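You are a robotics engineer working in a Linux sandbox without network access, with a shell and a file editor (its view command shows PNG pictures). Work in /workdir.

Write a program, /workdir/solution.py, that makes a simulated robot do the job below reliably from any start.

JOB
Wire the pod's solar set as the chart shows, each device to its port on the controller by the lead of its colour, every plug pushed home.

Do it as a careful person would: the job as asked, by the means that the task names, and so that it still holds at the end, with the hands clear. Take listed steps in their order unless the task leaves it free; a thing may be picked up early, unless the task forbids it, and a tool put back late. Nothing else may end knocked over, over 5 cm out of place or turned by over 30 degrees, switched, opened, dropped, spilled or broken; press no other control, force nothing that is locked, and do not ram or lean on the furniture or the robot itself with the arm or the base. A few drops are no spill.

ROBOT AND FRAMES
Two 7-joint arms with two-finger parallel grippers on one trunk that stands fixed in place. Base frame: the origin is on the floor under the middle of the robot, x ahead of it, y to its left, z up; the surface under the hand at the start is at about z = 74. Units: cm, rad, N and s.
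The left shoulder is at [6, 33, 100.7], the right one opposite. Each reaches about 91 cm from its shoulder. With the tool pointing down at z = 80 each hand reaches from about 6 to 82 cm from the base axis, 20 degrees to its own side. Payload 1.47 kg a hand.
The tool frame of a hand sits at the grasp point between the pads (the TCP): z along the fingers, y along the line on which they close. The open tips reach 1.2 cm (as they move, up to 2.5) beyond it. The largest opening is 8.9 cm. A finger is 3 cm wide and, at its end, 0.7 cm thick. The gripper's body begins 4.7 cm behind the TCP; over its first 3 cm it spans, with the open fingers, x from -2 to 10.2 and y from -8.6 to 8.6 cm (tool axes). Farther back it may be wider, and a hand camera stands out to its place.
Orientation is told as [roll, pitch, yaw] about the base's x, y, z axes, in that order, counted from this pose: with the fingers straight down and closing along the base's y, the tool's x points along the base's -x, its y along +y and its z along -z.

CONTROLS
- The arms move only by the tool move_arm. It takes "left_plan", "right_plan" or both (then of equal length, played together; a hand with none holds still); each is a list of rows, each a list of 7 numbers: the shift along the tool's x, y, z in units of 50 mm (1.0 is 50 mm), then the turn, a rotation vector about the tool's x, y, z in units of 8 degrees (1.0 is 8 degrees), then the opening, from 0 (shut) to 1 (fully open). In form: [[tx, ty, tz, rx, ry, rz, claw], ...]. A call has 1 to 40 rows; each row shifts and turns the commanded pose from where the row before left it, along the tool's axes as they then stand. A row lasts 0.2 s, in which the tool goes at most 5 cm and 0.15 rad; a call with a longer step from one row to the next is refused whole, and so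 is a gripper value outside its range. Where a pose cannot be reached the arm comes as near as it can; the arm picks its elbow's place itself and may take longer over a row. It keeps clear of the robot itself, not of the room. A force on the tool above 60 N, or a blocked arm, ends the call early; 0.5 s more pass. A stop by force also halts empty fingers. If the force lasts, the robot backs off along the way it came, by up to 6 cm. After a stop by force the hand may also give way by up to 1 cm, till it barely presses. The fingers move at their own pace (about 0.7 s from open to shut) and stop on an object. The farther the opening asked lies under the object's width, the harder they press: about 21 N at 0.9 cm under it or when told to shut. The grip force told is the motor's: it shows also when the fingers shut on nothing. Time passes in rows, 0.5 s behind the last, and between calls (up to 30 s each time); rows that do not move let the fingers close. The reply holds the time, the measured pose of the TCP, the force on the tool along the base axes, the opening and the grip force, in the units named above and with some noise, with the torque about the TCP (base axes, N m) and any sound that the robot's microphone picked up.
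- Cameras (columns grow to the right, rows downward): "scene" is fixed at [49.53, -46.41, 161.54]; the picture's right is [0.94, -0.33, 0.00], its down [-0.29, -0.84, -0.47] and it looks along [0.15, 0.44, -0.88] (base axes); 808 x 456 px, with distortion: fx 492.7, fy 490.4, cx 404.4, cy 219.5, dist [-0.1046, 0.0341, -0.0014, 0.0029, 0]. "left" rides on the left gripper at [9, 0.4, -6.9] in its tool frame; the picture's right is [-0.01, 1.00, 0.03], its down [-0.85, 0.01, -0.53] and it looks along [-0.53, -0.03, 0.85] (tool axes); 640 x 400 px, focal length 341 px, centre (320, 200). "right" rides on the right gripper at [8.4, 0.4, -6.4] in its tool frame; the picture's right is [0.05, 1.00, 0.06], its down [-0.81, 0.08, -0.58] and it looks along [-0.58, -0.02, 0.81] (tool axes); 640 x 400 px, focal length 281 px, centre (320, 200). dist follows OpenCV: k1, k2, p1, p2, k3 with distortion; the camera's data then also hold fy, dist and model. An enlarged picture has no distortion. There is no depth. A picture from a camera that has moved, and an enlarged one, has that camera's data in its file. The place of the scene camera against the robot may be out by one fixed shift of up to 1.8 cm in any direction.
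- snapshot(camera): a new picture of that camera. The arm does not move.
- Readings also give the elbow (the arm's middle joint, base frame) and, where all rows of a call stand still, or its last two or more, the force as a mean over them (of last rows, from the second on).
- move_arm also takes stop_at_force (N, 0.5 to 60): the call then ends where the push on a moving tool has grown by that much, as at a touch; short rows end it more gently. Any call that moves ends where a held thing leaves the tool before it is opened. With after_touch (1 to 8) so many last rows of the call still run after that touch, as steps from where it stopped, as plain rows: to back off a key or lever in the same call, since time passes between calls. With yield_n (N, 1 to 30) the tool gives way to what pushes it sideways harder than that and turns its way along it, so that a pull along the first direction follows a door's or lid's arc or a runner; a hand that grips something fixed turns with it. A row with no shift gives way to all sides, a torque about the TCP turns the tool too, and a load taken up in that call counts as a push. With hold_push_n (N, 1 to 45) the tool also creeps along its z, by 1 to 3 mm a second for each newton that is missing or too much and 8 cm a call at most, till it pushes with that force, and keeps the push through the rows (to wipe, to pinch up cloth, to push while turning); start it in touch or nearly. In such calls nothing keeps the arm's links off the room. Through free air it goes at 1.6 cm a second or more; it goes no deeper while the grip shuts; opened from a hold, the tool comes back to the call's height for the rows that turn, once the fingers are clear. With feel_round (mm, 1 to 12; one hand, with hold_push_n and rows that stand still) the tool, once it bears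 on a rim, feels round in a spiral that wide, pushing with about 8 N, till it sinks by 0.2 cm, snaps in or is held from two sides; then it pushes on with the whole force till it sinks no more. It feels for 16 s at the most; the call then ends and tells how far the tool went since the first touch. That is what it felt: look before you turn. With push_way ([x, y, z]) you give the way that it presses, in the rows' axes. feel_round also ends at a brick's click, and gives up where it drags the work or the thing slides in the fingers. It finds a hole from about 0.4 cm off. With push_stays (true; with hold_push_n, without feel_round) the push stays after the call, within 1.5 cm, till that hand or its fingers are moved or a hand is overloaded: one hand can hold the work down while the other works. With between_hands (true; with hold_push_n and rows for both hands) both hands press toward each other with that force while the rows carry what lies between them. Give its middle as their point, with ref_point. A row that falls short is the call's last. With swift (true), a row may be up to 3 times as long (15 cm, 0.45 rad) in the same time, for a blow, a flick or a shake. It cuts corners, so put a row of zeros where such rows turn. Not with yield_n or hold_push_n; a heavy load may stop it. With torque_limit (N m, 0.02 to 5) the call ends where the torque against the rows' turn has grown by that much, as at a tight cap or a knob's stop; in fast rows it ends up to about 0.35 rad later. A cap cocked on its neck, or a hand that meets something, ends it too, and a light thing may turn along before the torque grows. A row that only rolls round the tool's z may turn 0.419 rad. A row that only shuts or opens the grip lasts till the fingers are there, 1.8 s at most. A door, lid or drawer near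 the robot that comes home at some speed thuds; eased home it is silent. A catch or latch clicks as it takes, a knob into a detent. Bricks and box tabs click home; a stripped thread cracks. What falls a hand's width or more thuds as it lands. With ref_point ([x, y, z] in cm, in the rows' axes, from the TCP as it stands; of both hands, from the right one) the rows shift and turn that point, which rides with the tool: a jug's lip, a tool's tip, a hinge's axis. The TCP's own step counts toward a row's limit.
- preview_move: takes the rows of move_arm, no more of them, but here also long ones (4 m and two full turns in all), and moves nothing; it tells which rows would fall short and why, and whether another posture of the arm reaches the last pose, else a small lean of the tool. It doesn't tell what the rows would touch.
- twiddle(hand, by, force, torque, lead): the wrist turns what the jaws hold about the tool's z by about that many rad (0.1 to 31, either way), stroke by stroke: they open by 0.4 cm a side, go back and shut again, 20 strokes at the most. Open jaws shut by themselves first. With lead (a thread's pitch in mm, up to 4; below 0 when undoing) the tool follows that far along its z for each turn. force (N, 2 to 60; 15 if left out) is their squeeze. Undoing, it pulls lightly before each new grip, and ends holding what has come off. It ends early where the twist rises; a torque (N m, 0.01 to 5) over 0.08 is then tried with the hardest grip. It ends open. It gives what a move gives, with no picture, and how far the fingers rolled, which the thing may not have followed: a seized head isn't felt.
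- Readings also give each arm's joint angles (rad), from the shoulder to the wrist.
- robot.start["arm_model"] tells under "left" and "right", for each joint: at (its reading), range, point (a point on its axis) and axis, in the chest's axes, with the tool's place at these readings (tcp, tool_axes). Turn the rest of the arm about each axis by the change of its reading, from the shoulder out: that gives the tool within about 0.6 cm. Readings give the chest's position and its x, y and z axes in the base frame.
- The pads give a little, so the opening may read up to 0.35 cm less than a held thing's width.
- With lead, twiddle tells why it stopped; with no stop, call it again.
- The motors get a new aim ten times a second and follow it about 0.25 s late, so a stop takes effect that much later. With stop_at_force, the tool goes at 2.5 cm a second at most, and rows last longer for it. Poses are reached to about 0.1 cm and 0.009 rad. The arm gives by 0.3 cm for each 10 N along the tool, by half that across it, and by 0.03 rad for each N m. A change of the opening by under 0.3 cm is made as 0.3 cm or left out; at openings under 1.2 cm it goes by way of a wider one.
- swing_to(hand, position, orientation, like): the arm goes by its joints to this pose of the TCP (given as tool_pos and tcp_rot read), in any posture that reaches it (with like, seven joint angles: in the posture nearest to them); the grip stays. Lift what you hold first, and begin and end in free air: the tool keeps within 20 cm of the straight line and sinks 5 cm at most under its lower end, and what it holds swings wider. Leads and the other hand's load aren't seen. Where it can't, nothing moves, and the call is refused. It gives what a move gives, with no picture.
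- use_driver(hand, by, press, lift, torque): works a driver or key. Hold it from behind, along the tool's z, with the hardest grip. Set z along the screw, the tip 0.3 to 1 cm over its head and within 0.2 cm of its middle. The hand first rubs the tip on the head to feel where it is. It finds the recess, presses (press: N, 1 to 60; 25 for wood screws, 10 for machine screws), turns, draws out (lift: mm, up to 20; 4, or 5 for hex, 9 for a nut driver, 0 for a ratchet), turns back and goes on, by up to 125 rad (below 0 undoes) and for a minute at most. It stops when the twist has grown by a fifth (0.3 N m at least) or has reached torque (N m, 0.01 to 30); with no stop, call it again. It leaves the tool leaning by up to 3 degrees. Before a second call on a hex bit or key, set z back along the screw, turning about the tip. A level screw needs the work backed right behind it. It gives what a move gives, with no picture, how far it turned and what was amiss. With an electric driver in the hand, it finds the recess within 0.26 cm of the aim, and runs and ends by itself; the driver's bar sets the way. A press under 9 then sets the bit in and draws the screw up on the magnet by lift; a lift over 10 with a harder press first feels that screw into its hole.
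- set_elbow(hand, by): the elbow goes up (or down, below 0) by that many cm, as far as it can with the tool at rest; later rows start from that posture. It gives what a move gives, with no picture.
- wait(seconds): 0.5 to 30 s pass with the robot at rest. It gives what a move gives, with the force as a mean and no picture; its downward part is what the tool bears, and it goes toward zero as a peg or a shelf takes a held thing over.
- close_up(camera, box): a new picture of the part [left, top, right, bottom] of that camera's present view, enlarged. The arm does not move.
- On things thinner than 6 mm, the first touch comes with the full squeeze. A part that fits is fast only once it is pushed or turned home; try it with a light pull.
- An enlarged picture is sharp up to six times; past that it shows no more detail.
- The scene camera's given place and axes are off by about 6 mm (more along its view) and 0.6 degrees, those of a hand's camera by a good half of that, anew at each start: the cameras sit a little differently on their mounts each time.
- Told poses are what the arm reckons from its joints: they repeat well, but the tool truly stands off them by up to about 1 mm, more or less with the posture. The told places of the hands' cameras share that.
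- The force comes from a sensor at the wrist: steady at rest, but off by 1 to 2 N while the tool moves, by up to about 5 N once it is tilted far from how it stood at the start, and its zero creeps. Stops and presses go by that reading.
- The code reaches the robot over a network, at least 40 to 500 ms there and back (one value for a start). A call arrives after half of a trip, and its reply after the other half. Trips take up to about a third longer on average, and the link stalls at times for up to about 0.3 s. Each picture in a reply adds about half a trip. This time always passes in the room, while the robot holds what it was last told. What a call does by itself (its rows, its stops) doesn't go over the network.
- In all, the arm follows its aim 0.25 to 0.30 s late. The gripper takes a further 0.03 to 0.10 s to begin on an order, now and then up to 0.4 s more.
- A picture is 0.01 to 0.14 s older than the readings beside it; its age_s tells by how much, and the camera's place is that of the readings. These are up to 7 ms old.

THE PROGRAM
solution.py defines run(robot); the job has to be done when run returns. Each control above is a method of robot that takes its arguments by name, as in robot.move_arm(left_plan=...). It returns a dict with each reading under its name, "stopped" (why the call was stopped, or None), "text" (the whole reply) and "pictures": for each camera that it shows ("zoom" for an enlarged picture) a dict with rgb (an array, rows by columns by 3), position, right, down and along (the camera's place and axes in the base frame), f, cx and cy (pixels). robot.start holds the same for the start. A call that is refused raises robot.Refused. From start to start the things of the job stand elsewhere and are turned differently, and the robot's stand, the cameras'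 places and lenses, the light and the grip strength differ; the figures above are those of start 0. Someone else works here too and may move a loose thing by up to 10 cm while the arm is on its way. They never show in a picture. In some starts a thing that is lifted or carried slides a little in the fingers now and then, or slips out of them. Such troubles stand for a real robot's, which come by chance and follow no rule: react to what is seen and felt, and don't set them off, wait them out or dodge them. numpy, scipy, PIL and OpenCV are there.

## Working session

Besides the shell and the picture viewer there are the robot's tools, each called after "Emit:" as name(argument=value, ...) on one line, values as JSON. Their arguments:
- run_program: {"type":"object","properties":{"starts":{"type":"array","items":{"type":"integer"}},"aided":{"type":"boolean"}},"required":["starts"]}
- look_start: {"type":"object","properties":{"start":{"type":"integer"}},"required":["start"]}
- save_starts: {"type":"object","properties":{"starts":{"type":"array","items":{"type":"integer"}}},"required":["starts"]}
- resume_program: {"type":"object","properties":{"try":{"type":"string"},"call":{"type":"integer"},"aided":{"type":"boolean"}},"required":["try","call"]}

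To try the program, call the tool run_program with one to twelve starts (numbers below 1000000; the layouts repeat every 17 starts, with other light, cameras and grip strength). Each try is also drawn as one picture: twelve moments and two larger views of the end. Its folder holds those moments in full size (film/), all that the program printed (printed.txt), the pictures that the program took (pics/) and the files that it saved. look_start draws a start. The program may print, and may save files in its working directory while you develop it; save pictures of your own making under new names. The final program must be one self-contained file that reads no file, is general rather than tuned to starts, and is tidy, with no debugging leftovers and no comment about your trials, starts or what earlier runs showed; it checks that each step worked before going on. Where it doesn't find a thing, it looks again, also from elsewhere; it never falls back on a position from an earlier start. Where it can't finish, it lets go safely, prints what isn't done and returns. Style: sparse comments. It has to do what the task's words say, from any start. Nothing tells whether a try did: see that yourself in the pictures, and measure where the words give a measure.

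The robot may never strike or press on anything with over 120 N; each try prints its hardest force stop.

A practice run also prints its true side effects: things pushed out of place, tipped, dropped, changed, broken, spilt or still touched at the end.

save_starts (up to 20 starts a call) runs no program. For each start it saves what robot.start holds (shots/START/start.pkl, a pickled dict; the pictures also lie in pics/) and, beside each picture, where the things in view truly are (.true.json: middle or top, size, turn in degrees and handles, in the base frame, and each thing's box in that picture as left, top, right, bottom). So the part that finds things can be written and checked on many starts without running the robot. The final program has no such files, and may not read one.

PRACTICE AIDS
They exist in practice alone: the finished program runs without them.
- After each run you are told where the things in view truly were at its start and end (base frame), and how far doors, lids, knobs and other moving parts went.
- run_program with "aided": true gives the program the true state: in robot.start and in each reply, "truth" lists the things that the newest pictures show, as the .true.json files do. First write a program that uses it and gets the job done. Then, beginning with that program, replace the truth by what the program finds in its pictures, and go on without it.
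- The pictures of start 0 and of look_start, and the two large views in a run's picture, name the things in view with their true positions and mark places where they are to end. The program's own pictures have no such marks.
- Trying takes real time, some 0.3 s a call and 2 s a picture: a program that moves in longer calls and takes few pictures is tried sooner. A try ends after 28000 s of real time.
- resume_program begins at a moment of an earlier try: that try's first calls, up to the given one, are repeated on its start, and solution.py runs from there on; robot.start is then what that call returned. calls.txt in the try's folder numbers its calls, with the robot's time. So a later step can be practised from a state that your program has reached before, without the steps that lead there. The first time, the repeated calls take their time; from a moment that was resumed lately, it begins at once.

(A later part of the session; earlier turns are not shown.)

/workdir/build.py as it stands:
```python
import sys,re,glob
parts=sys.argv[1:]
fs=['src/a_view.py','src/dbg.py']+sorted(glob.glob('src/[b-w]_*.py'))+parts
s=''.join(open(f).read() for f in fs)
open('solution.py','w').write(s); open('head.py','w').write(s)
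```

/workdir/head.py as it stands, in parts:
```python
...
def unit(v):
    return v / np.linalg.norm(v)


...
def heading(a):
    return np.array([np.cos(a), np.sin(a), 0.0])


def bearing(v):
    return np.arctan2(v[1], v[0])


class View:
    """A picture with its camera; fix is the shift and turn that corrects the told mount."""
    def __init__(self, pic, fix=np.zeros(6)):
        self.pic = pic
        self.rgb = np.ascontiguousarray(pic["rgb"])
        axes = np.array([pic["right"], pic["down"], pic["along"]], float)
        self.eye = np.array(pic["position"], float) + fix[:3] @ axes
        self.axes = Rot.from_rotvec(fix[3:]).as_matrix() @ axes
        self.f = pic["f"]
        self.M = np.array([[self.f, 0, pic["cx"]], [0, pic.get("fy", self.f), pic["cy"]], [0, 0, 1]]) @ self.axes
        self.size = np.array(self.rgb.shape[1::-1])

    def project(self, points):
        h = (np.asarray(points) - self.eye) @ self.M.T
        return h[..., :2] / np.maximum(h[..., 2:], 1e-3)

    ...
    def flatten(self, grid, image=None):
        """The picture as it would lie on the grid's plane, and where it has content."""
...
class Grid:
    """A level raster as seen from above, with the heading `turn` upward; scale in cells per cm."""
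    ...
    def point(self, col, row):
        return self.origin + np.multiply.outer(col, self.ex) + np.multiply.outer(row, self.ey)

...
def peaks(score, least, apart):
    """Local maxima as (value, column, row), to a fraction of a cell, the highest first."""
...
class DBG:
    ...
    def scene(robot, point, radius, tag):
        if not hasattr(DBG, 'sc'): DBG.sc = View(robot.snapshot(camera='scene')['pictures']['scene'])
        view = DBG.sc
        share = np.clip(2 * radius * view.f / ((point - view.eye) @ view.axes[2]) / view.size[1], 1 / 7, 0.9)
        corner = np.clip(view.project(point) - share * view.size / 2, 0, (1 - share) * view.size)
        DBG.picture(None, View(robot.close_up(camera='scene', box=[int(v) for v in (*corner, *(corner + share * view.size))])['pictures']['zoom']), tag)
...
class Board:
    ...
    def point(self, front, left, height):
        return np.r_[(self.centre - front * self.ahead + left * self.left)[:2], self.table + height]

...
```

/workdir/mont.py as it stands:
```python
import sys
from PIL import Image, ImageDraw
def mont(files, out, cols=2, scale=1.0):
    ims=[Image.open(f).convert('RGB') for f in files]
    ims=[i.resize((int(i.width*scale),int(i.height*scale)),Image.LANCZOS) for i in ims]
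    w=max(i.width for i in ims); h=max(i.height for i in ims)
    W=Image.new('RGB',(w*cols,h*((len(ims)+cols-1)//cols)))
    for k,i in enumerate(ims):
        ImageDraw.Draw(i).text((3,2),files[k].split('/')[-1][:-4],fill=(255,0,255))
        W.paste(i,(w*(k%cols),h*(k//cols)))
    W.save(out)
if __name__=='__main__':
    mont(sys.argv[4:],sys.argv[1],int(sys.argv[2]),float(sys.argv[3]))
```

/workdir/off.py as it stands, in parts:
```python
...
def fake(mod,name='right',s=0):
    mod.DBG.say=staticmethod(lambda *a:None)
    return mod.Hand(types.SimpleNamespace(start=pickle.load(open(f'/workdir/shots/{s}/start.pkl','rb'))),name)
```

Emit:
resume_program(try="008_start11", call=54, aided=true)

```text
start 11: the program ran to its end; ended at 197 s after 57 calls; force stops 0; side effects: none; picture: runs/010_start11/film.png
truly, at the start (base frame, cm): yellow lead middle [53.2, -13.8, 74.1]; yellow plug middle [47.9, 8.0, 74.3], turned -5.0 degrees; yellow plug middle [60.4, -35.5, 74.3], turned -179.0 degrees; red lead middle [61.0, 5.1, 74.0]; red plug middle [57.1, 28.7, 74.3], turned 23.0 degrees; red plug middle [64.9, -18.5, 74.3], turned 22.0 degrees; purple lead middle [53.1, -3.9, 74.0]; purple plug middle [49.1, 18.1, 74.3], turned -134.0 degrees; purple plug middle [48.9, -27.2, 74.3], turned -18.0 degrees; blue lead middle [63.7, -19.6, 74.0]; blue plug middle [60.3, 3.6, 74.3], turned 5.0 degrees; blue plug middle [61.9, -41.5, 74.3], turned -36.0 degrees; green lead middle [54.9, -10.7, 74.1]; green plug middle [57.9, 12.8, 74.3], turned 176.0 degrees; green plug middle [55.7, -33.3, 74.3], turned 18.0 degrees; baked bean tin middle [49.1, -55.1, 79.1], turned -88.0 degrees
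truly, at the end (base frame, cm): yellow lead middle [53.2, -13.8, 74.1]; yellow plug middle [47.9, 8.0, 74.3], turned -5.0 degrees; yellow plug middle [60.4, -35.5, 74.3], turned -179.0 degrees; red lead middle [70.7, 10.7, 78.0]; red plug middle [58.7, 25.7, 74.3], turned -156.0 degrees; red plug middle [71.0, 2.8, 78.8], turned -175.0 degrees; purple lead middle [53.1, -3.9, 74.0]; purple plug middle [49.1, 18.1, 74.3], turned -134.0 degrees; purple plug middle [48.9, -27.2, 74.3], turned -18.0 degrees; blue lead middle [63.7, -19.6, 74.0]; blue plug middle [60.3, 3.6, 74.3], turned 11.0 degrees; blue plug middle [61.9, -41.5, 74.3], turned -34.0 degrees; green lead middle [54.9, -10.7, 74.1]; green plug middle [57.9, 12.8, 74.3], turned 176.0 degrees; green plug middle [55.7, -33.3, 74.3], turned 18.0 degrees; chutney jar middle [91.4, 24.9, 78.4], turned 111.0 degrees
(0, 0) [0.01 0.04 0.35] [-0.02  0.05 -0.19] [-1.7 -0.7  3.4]
(0.15, 0) [0.13 0.   0.37] [ 0.14  0.05 -0.23] [-2.  -1.3  3.9]
(0.25, 0) [0.25 0.   0.34] [ 0.2   0.04 -0.23] [-2.  -1.2  4.2]
(0.35, 0) [0.35 0.03 0.36] [ 0.34  0.03 -0.22] [-3.4 -1.1  3.9]
(0.5, 0) [ 0.54 -0.02  0.36] [ 0.53 -0.03 -0.06] [-4.  -2.4  7.3]
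(-0.15, 0) [-0.12  0.02  0.39] [-0.1   0.03 -0.02] [-3.1 -1.6  6.7]
(-0.25, 0) [-0.25  0.04  0.35] [-0.22  0.09 -0.05] [-3.3 -1.6  6.8]
(-0.35, 0) [-0.32  0.05  0.37] [-0.27  0.04 -0.03] [-3.3 -1.8  6.8]
(-0.5, 0) [-0.47  0.03  0.33] [-0.41  0.06 -0.03] [-2.8 -1.8  6.7]
(0, 0.15) [0.12 0.2  0.31] [ 0.24  0.07 -0.26] [ 0.3 -1.5  4.3]
(0, 0.25) [0.06 0.25 0.31] [ 0.17  0.28 -0.07] [-3.3 -2.1  6.7]
(0, 0.35) [0.1  0.35 0.31] [ 0.16  0.4  -0.03] [-2.9 -1.2  7.5]
(0, 0.5) [0.13 0.5  0.32] [ 0.19  0.56 -0.05] [-3.6 -2.1  8.3]
(0, -0.25) [ 0.13 -0.26  0.21] [ 0.21 -0.04 -0.28] [0.1 1.  4. ]
(0, -0.35) [ 0.1  -0.35  0.22] [ 0.16 -0.05 -0.27] [-0.2  1.9  4.3]
half [ 0.07  0.   -0.37] [-2.6 -2.5  7.4]
[0.01 0.01 0.  ] [0.7 0.9 3.4] 0.68 False
[-0.02 -0.01 -0.02] [1.  0.5 7.4] 0.68 False
[-0.02  0.   -0.1 ] [1.9 0.8 9.5] 0.68 False
[-0.04  0.02 -0.37] [ 1.9  0.8 10.5] 0.68 True
[-0.12 -0.03 -0.51] [ 1.5 -0.2 12.4] 0.68 False
[-0.14 -0.02 -0.52] [-0.5 -1.3 16.4] 0.68 False
[-0.14 -0.01 -0.52] [-4.4 -2.9 21.8] 0.68 False
[-0.13  0.02 -0.52] [-7.4 -4.5 27.1] 0.68 False
[-0.05  0.05 -0.5 ] [-9.  -5.6 30.9] 0.68 False
[-0.05  0.05 -0.52] [-9.9 -6.1 35. ] 0.68 False
```

```bash
cd /workdir && ./lg runs/010_start11 | grep TRUE | cut -c1-200; python3 mont.py v/a.png 3 0.7 runs/010_start11/p*_sh.png runs/010_start11/p*out.png
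```

```text
[3]    TRUE [70.9, 2.7, 79.5] tilt 1 [77.2, 81.7] in tool [-0.46  0.02  2.47]
[5]    TRUE [71.0, 2.7, 79.4] tilt 4 [77.2, 81.7] in tool [-0.54  0.02  2.43]
[7]    TRUE [71.1, 2.7, 79.4] tilt 6 [77.2, 81.7] in tool [-0.52  0.01  2.47]
[9]    TRUE [71.2, 2.7, 79.4] tilt 9 [77.1, 81.7] in tool [-0.54  0.    2.43]
[11]    TRUE [71.4, 2.7, 79.6] tilt 8 [77.3, 81.9] in tool [-0.51 -0.06  2.43]
[13]    TRUE [70.8, 2.7, 79.6] tilt 8 [77.4, 81.9] in tool [-0.54  0.    2.47]
[15]    TRUE [70.7, 2.8, 79.6] tilt 8 [77.4, 81.9] in tool [-0.51 -0.04  2.48]
[17]    TRUE [70.6, 2.7, 79.6] tilt 8 [77.4, 81.9] in tool [-0.54  0.01  2.43]
[19]    TRUE [70.5, 2.8, 79.6] tilt 8 [77.4, 81.9] in tool [-0.53 -0.08  2.48]
[21]    TRUE [71.1, 2.8, 79.4] tilt 7 [77.1, 81.7] in tool [-0.51 -0.07  2.42]
[23]    TRUE [71.1, 3.0, 79.6] tilt 7 [77.3, 81.9] in tool [-0.49 -0.05  2.49]
[25]    TRUE [71.1, 3.1, 79.6] tilt 7 [77.4, 81.9] in tool [-0.53 -0.03  2.5 ]
[27]    TRUE [71.1, 3.3, 79.6] tilt 7 [77.4, 81.9] in tool [-0.51 -0.07  2.47]
[29]    TRUE [71.1, 2.7, 79.4] tilt 6 [77.1, 81.7] in tool [-0.49 -0.06  2.45]
[31]    TRUE [71.1, 2.7, 79.4] tilt 6 [77.1, 81.7] in tool [-0.48 -0.07  2.5 ]
[35]    TRUE [71.0, 2.7, 79.3] tilt 4 [77.1, 81.6] in tool [-0.5  -0.04  2.48]
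[39]    TRUE [71.0, 2.7, 79.3] tilt 4 [77.1, 81.6] in tool [-2.9   0.04  2.13]
[42]    TRUE [71.0, 2.8, 79.3] tilt 4 [77.1, 81.6] in tool [-2.89 -0.05  2.13]
[43]    TRUE [71.0, 2.7, 79.3] tilt 4 [77.1, 81.6] in tool [-2.87  0.03  2.14]
[44]    TRUE [71.0, 2.7, 79.2] tilt 3 [77.0, 81.5] in tool [-2.9   0.03  2.14]
[45]    TRUE [71.0, 2.7, 78.9] tilt 3 [76.7, 81.2] in tool [-2.9   0.02  2.19]
[46]    TRUE [70.9, 2.7, 78.8] tilt 2 [76.6, 81.0] in tool [-2.87 -0.    2.17]
[47]    TRUE [70.9, 2.7, 78.8] tilt 2 [76.6, 81.0] in tool [-2.86  0.01  2.18]
[48]    TRUE [70.9, 2.7, 78.8] tilt 2 [76.6, 81.0] in tool [-2.86  0.02  2.18]
[49]    TRUE [70.9, 2.7, 78.8] tilt 2 [76.6, 81.0] in tool [-2.87  0.05  2.16]
[50]    TRUE [71.0, 2.8, 78.8] tilt 4 [76.6, 81.1] in tool [-2.87 -0.02  2.19]
[51]    TRUE [71.0, 2.8, 78.8] tilt 4 [76.6, 81.1] in tool [-2.87 -0.01  2.17]
[57]    TRUE [71.0, 2.8, 78.8] tilt 4 [76.6, 81.1] in tool [-2.6   0.03  7.11]
```

View /workdir/v/a.png

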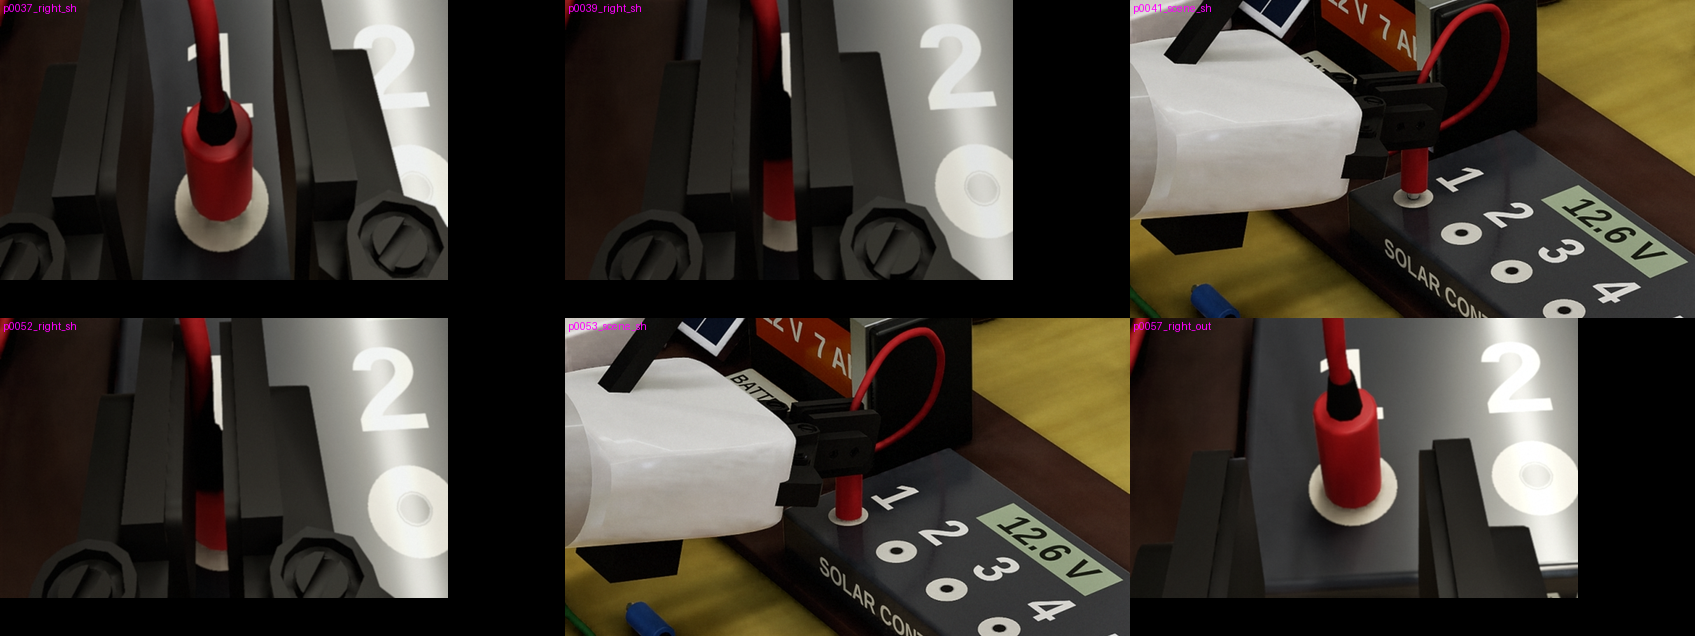

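```bash
cd /workdir
cat > t_top.py <<'E'
import pickle,cv2,numpy as np
T=[]
for s in range(17):
    p=pickle.load(open(f'shots/{s}/start.pkl','rb'))['pictures']['scene']
    X,Y=np.meshgrid(np.arange(85,25,-.28),np.arange(62,-72,-.28),indexing='ij')
    P=np.dstack([X,Y,74.5+0*X])-p['position']; A=np.array([p['right'],p['down'],p['along']]); Q=P@A.T
    u=cv2.projectPoints(Q.reshape(-1,3),np.zeros(3),np.zeros(3),np.array([[p['f'],0,p['cx']],[0,p['fy'],p['cy']],[0,0,1.]]),np.array(p['dist'],float))[0].reshape(*X.shape,2).astype(np.float32)
    im=cv2.remap(p['rgb'],u[...,0],u[...,1],cv2.INTER_LINEAR); cv2.putText(im,str(s),(3,200),0,.7,(255,0,255),2); T.append(im)
T+=[0*im]*3
cv2.imwrite('v/a.png',np.vstack([np.hstack(T[i:i+4]) for i in range(0,20,4)])[...,::-1])
E
python3 t_top.py
```

```text
(no output)
```

View /workdir/v/a.png

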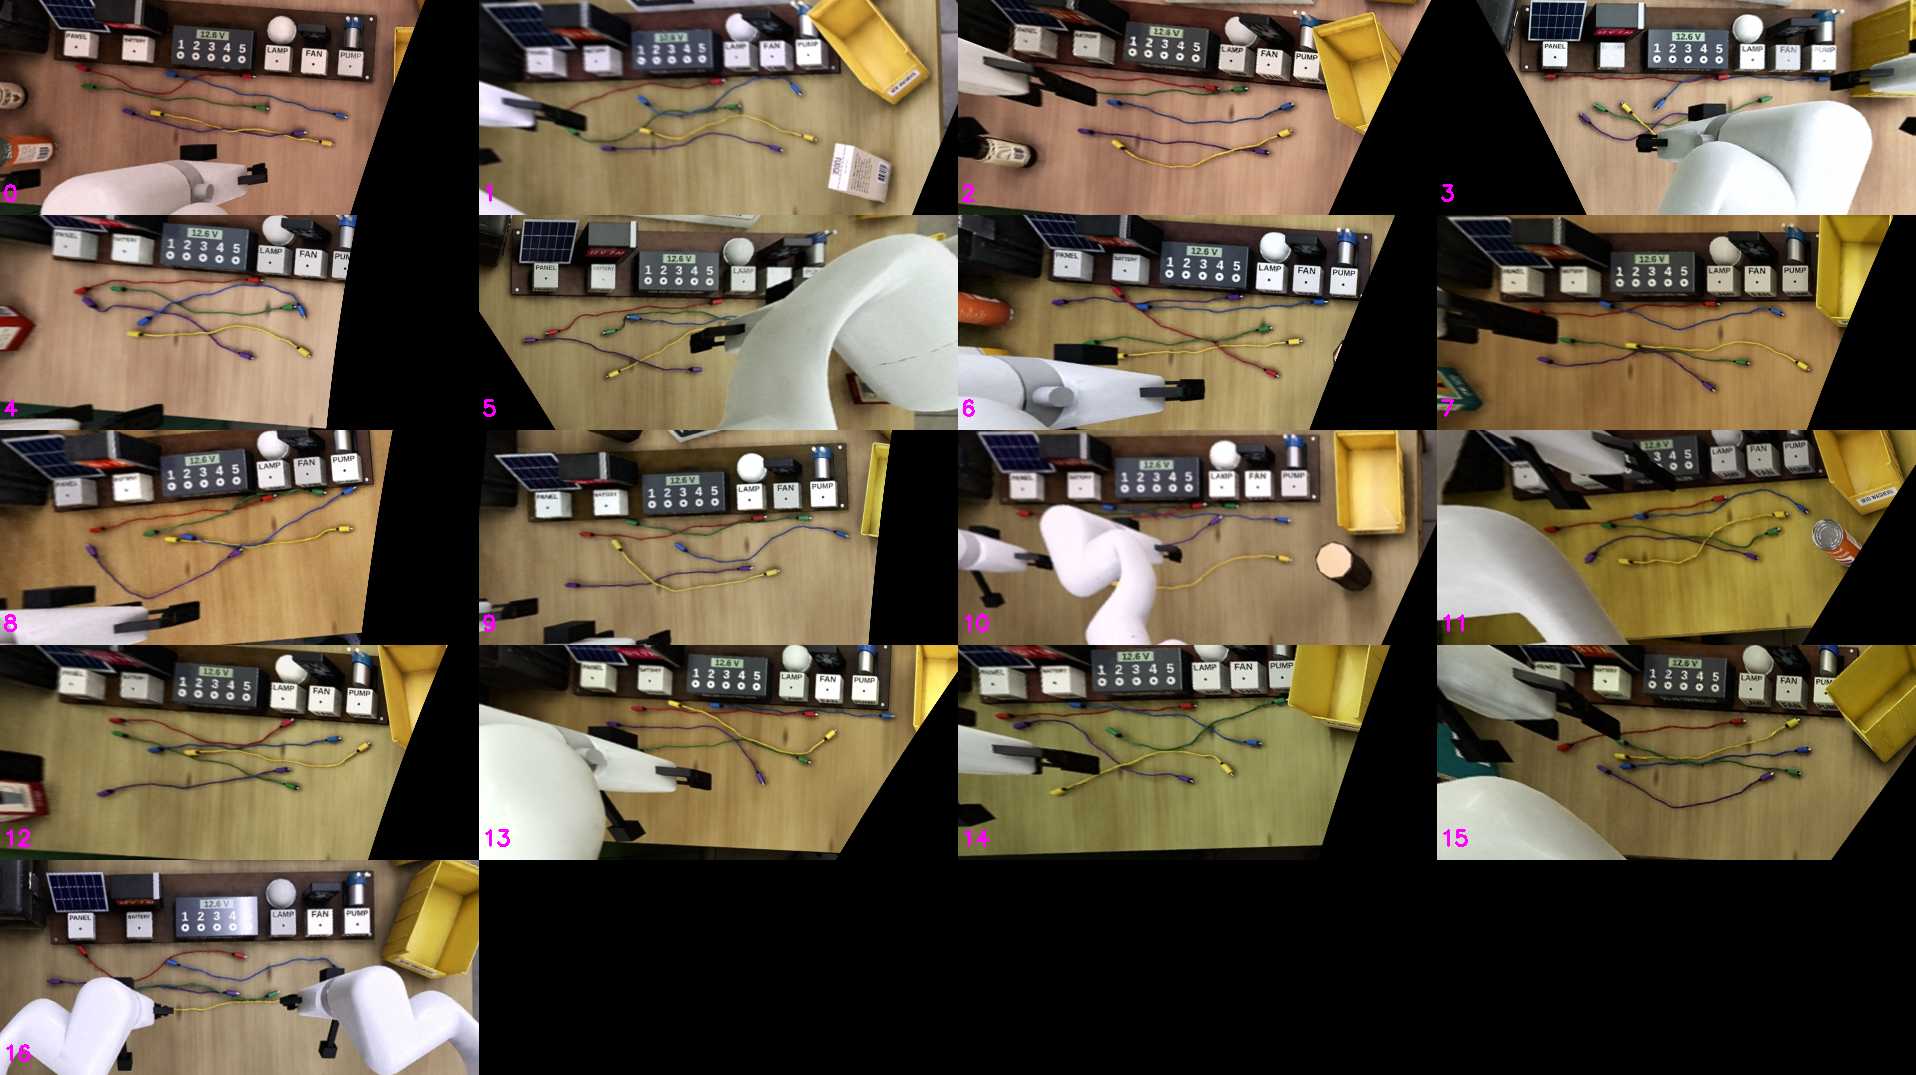

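```bash
cd /workdir && cat > src/e_plug.py <<'E'


# Each lead's hue and how far off it may be, in degrees, and its least saturation.
COLOURS = {"red": (-3, 15, 0.5), "yellow": (54, 18, 0.4), "green": (130, 40, 0.22), "blue": (216, 24, 0.35),
           "purple": (274, 36, 0.26)}
RADIUS, HALF, PIN, BOOT = 0.65, 1.3, 0.9, 0.9


def tint(rgb, colour):
    """How much each pixel has that lead's colour, from 0 to 1."""
    image = cv2.GaussianBlur(rgb.astype(np.float32) / 255, (0, 0), 0.7)
    hue, saturation, value = cv2.split(cv2.cvtColor(image, cv2.COLOR_RGB2HSV))
    middle, spread, least = COLOURS[colour]
    share = np.clip((spread - np.abs((hue - middle + 180) % 360 - 180)) / 6, 0, 1)
    share *= np.clip((saturation - least) / 0.1 + 0.5, 0, 1) * np.clip(saturation * value / 0.06 - 0.6, 0, 1)
    if colour == "yellow":
        # Wood is yellow too, but duller.
        strength = np.clip(image[..., :2].min(2) - image[..., 2], 0, 1)
        small = ndimage.median_filter(strength[::16, ::16], 13, mode="mirror")
        around = cv2.resize(small, strength.shape[::-1])
        share *= np.clip((strength / (around + 0.02) - 1.05) / 0.35, 0, 1)
    return share


def sample(image, at):
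    flat = at.reshape(-1, at.shape[-2], 2).astype(np.float32)
    return cv2.remap(image, flat, None, cv2.INTER_LINEAR, borderMode=cv2.BORDER_REPLICATE).reshape(
        at.shape[:-1] + image.shape[2:])


class Plug:
    """A plug by the middle of its body and the way its pin points."""
    sizes = [1.03]

    def __init__(self, colour, centre, way, score=0.0):
        self.colour, self.centre, self.way, self.score = colour, centre, unit(way), score

    @classmethod
    def size(cls):
        return float(np.median(cls.sizes))

    def along(self, distance):
        return self.centre + self.way * distance * self.size()


def outline_plan():
    """Spots on a plug's edges: place along it, radius, angle from the camera's side, outward along it."""
    body = [(a, RADIUS, s * 90, 0) for a in np.linspace(-1.1, 1.1, 8) for s in (-1, 1)]
    body += [(HALF - 0.03, RADIUS - 0.03, angle, 1) for angle in np.linspace(-60, 60, 9)]
    body += [(0.03 - HALF, RADIUS - 0.03, s * angle, -1) for angle in (50, 60, 70) for s in (-1, 1)]
    boot = [(-HALF - a * BOOT, 0.4 - 0.13 * a, s * 90, 0) for a in (0.2, 0.4, 0.6, 0.8) for s in (-1, 1)]
    boot += [(-HALF, 0.4, angle, 1) for angle in np.linspace(-40, 40, 5)]
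    return np.array(body + boot).T, np.arange(len(body + boot)) >= len(body)


OUTLINE, ON_BOOT = outline_plan()


def outline(view, centre, way, size, grow):
    """The edges of plugs in the picture, moved outward by each of grow (cm)."""
    along, radius, angle, end = OUTLINE
    to_eye = view.eye - centre
    ahead = np.sum(to_eye * way, -1, keepdims=True)
    near = to_eye - ahead * way
    near /= np.linalg.norm(near, axis=-1, keepdims=True)
    facing = end * (ahead - along) > 0
    up = np.cos(np.radians(angle)) * np.where(facing, np.where(ON_BOOT, RADIUS / 0.4, -1), 1)
    out = up[..., None] * near[..., None, :] + np.sin(np.radians(angle))[:, None] * np.cross(way, near)[..., None, :]
    points = centre[..., None, :] + size * (along[:, None] * way[..., None, :] + radius[:, None] * out)
    out = np.where((facing & ON_BOOT)[..., None], 0, out) + end[:, None] * way[..., None, :]
    at = view.project(points)
    normal = view.project(points + 0.01 * out) - at
    normal *= view.f / np.abs(to_eye @ view.axes[2])[..., None, None] / (np.linalg.norm(normal, axis=-1, keepdims=True) + 1e-9)
    return at + np.multiply.outer(grow, normal)


class Sighting:
    """A picture made ready for finding plugs of one colour."""

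    def __init__(self, view, colour):
        self.view, self.colour = view, colour
        self.tint = tint(view.rgb, colour)
        self.tones = np.log(cv2.GaussianBlur(view.rgb.astype(np.float32), (0, 0), 0.8) + 30)
        self.dark = -self.tones.max(2)

    def contrast(self, inner, outer):
        boot = np.clip(1.3 * (sample(self.dark, inner) - sample(self.dark, outer)), -1, 1)
        return np.where(ON_BOOT, boot, sample(self.tint, inner) - sample(self.tint, outer))

    def search(self, centres, ways, slack=0.22):
        """The plug that fits best of all these places and directions."""
        centres, ways = np.repeat(centres, len(ways), 0), np.tile(ways, (len(centres), 1))
        contrast = self.contrast(*outline(self.view, centres, ways, Plug.size(), [-slack, slack]))
        body, boot = contrast[:, ~ON_BOOT].mean(1), contrast[:, ON_BOOT].mean(1)
        scores = 0.4 * body + 0.2 * boot + 0.4 * np.minimum(body, boot)
        best = scores.argmax()
        return Plug(self.colour, centres[best], ways[best], scores[best])

    def lying_near(self, centre, reach):
        """The best plug that lies level within reach of centre."""
        steps = np.arange(-reach, reach + 0.01, 0.3)
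        turns = np.arange(0, 2 * np.pi, np.pi / 10)
        for _ in range(2):
            plug = self.search(centre + [(x, y, 0) for x in steps for y in steps], [heading(a) for a in turns])
            centre, steps, turns = plug.centre, np.linspace(-0.2, 0.2, 5), bearing(plug.way) + np.linspace(-0.24, 0.24, 7)
        return plug

    def lying(self, grid, where):
        """Plugs that lie level on the grid, within the mask where."""
        flat, seen = self.view.flatten(grid, self.tint)
        bulk = cv2.GaussianBlur(flat, (0, 0), 0.55 * grid.scale) - cv2.GaussianBlur(flat, (0, 0), 1.6 * grid.scale)
        spots = peaks(bulk * seen * where, 0.18, int(1.5 * grid.scale))[:8]
        plugs = sorted((self.lying_near(grid.point(c, r), 0.6) for _, c, r in spots), key=lambda p: -p.score)
        return distinct(plugs)

    def edges(self, centre, way, size, reach):
        """Where the picture shows the plug's edges: pixels, outward normals in cm per pixel, and weights."""
        offsets = np.arange(-reach - 0.08, reach + 0.085, 0.01)
        lines = outline(self.view, centre, way, size, offsets)
        tones = sample(self.tones, lines)
        step = np.linalg.norm(tones[10:-6] - tones[6:-10], axis=-1)
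        strength = step * np.clip(self.contrast(lines[:-16], lines[16:]) + 0.3, 0, 0.7)
        best = (strength * (1 - 0.6 * (offsets[8:-8, None] / reach) ** 2)).argmax(0)
        spots = np.arange(len(best))
        normals = (lines[1] - lines[0]) / 0.01
        return lines[best + 8, spots], normals / np.sum(normals ** 2, 1, keepdims=True), np.clip(strength[best, spots] / 0.08, 0, 1)


def distinct(plugs):
    kept = []
    for plug in sorted(plugs, key=lambda p: -p.score):
        if all(np.linalg.norm(plug.centre - other.centre) > 1.2 for other in kept if other.colour == plug.colour):
            kept.append(plug)
    return kept


def refine(sightings, plug, expected, size_spread=0.005):
    """Fits the plug's outline to the pictures; expected(centre, way) tells how far a pose is from a likely one.

    The result's score is the share of the outline that was found."""
    x = np.r_[plug.centre, plug.way, Plug.size()]

    def gaps(x):
        return np.concatenate([np.sum((outline(s.view, x[:3], unit(x[3:6]), x[6], 0.0) - at) * normals, 1)
                               for s, (at, normals, _) in zip(sightings, found)])

    def misfit(x):
        off = gaps(x) / 0.025
        return np.r_[weights * off / np.sqrt(1 + np.abs(off) + off ** 2 / 9), expected(x[:3], unit(x[3:6])),
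                     (x[6] - Plug.size()) / size_spread, np.linalg.norm(x[3:6]) - 1]

    for reach in (0.25, 0.16, 0.1):
        found = [s.edges(x[:3], unit(x[3:6]), x[6], reach) for s in sightings]
        weights = np.concatenate([f[2] for f in found])
        x = least_squares(misfit, x, max_nfev=10).x
    fitted = Plug(plug.colour, x[:3], x[3:6], np.mean(weights * (np.abs(gaps(x)) < 0.05)))
    return fitted, x[6]


def flat_on(table):
    return lambda centre, way: [(centre[2] - table - RADIUS * Plug.size()) / 0.12, way[2] / 0.05]
E
cat > ld.py <<'E'
import pickle,cv2,numpy as np
import head as H
def load(f):
    f=f[:-4]; d=pickle.load(open(f+'.pkl','rb')); d['rgb']=cv2.imread(f+'.png')[...,::-1]
    return H.View(d,d.get('fix',np.zeros(6))),d
def draw(im,v,p,s=None,col=(0,255,255)):
    for u in H.outline(v,p.centre,p.way,s or H.Plug.size(),0.0): cv2.circle(im,tuple(int(round(a*16)) for a in u),20,col,-1,cv2.LINE_AA,4)
def true_plugs(T):
    o=[]
    for t in T:
        if t['name'].endswith(' plug'):
            col=t['name'].split()[0]; c=np.array(t['centre']); L=[t for t in T if t['name']==col+' lead']
            if not L: continue
            e=min(L[0]['corners'],key=lambda e:np.linalg.norm(e-c)); o.append(H.Plug(col,c,c-e))
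    return o
def sheet(T,out,cols):
    T=T+[0*T[0]]*(-len(T)%cols)
    cv2.imwrite(out,np.vstack([np.hstack(T[i:i+cols]) for i in range(0,len(T),cols)])[...,::-1])
E
python3 build.py src/x_aided.py
cat > t_fit.py <<'E'
from ld import *; import glob,time
from head import *
R='runs/008_start11/'; cols='red red purple purple green green blue blue yellow yellow'.split()
pre=sorted(glob.glob(R+'*_pre.png'))[1::2]; low=sorted(glob.glob(R+'*_low.png')); table=77.52-3.85
T=[];T2=[]
for c,a,b in zip(cols,pre,low):
    (va,da),(vb,db)=load(a),load(b)
    tp=min([p for p in true_plugs(da['truth']) if p.colour==c],key=lambda p:np.linalg.norm(p.centre-da['tool'][0]))
    t=time.time(); sa,sb=Sighting(va,c),Sighting(vb,c)
    p=sa.lying(Grid(np.r_[tp.centre[:2],table+.67],5,5,6),True)[0]; t1=time.time()-t
    q,s=refine([sa],p,flat_on(table),0.04); t2=time.time()-t
    r,s2=refine([sa,sb],q,lambda c,w:[],0.04)
    print(c,'%.2f'%p.score,p.centre-tp.centre,'| %.2f %.3f'%(q.score,s),q.centre-tp.centre,q.way-tp.way,'| %.2f %.3f'%(r.score,s2),r.centre-q.centre,r.way-q.way,'%.2f %.2f'%(t1,t2))
    im=va.rgb.copy(); draw(im,va,q,s); T.append(im[40:340,225:415]); im=vb.rgb.copy(); draw(im,vb,r,s2); T2.append(im[40:340,225:415])
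sheet(T+T2,'v/a.png',10)
E
python3 t_fit.py
```

```text
Traceback (most recent call last):
  File "/workdir/t_fit.py", line 8, in <module>
    tp=min([p for p in true_plugs(da['truth']) if p.colour==c],key=lambda p:np.linalg.norm(p.centre-da['tool'][0]))
                       ~~~~~~~~~~^^^^^^^^^^^^^
  File "/workdir/head.py", line 594, in true_plugs
    for t in DBG.truth:
             ^^^^^^^^^
TypeError: 'NoneType' object is not iterable
```

View /workdir/v/a.png

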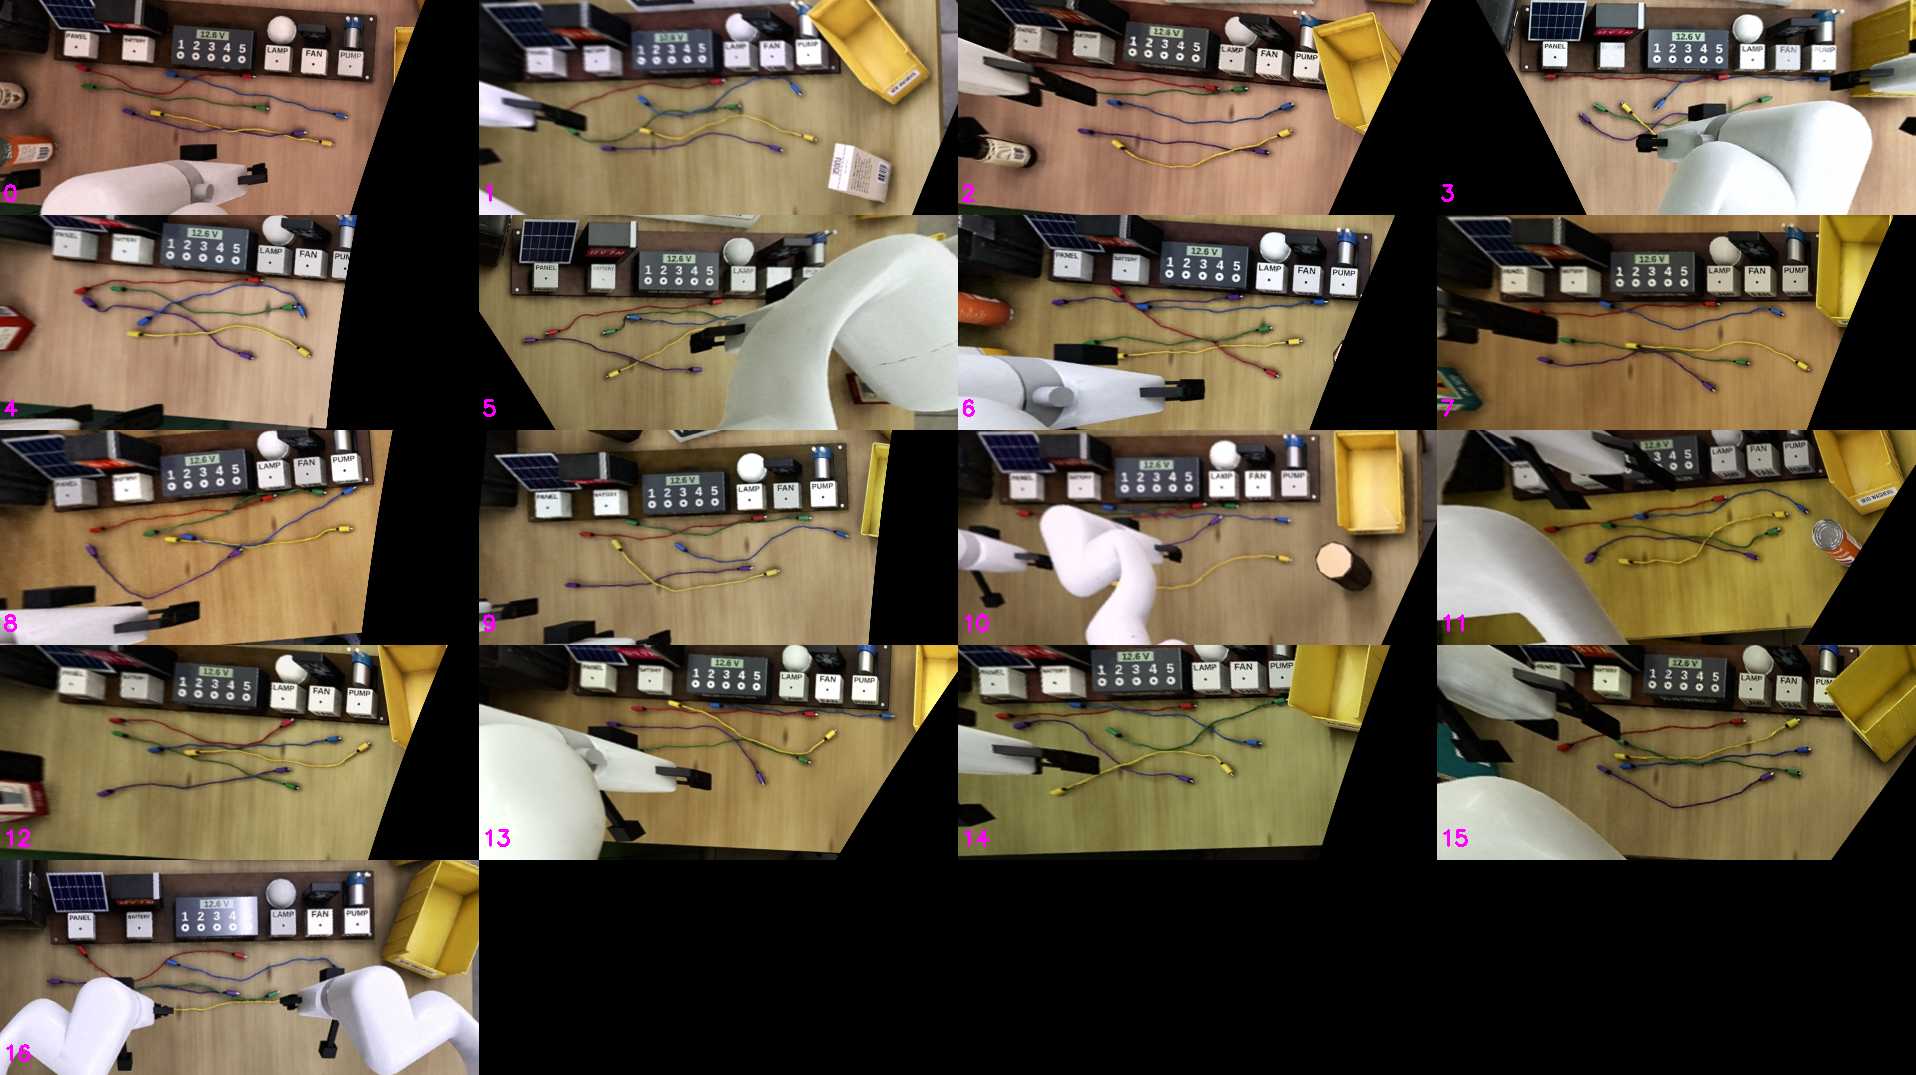

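```bash
cd /workdir && python3 build.py && python3 t_fit.py
```

```text
red 0.99 [ 0.16 -0.17  0.04] | 0.95 1.014 [ 0.13 -0.14  0.03] [ 0.    0.   -0.07] | 0.93 1.012 [-0.    0.09  0.12] [ 0.    0.   -0.01] 0.05 0.09
red 1.00 [-0.05  0.12  0.04] | 1.00 0.998 [-0.03  0.02  0.02] [-0.01 -0.01  0.08] | 1.00 0.989 [ 0.02 -0.03  0.05] [-0.   -0.   -0.01] 0.05 0.09
purple 1.00 [-0.12  0.05  0.04] | 1.00 1.006 [-0.09 -0.06  0.03] [-0.02 -0.02  0.05] | 0.97 0.998 [ 0.01 -0.02  0.04] [ 0. -0.  0.] 0.04 0.08
purple 0.92 [ 0.08 -0.25  0.04] | 0.98 1.019 [ 0.08 -0.08  0.03] [ 0.02 -0.   -0.03] | 0.92 1.012 [0.01 0.14 0.19] [-0.    0.   -0.02] 0.04 0.08
green 1.00 [-0.01  0.13  0.04] | 1.00 1.005 [-0.03  0.06  0.03] [ 0.01 -0.    0.06] | 0.99 1.001 [-0.   -0.03  0.04] [-0. -0.  0.] 0.04 0.07
green 0.96 [ 0.04 -0.31  0.04] | 1.00 1.014 [-0.   -0.18  0.03] [-0.03  0.01 -0.05] | 0.94 1.009 [0.03 0.08 0.13] [-0.    0.   -0.02] 0.04 0.07
blue 1.00 [-0.08  0.26  0.04] | 1.00 1.017 [-0.06  0.08  0.03] [-0.02 -0.    0.04] | 0.99 1.014 [ 0.   -0.    0.01] [-0.  0. -0.] 0.04 0.08
blue 0.92 [ 0.02 -0.05  0.04] | 0.98 1.010 [ 0.04 -0.05  0.03] [ 0.02 -0.    0.05] | 0.99 1.006 [-0.01  0.01  0.01] [-0.  0.  0.] 0.04 0.08
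yellow 0.74 [ 0.02 -0.18  0.04] | 0.97 1.015 [ 0.   -0.09  0.03] [-0.04 -0.   -0.04] | 0.93 1.009 [-0.02 -0.01 -0.07] [0.  0.  0.1] 0.07 0.10
yellow 0.91 [-0.14 -0.02  0.04] | 0.98 1.018 [-0.04 -0.04  0.03] [0.02 0.01 0.05] | 0.91 1.014 [ 0.02  0.02 -0.01] [ 0.  0. -0.] 0.06 0.10
```

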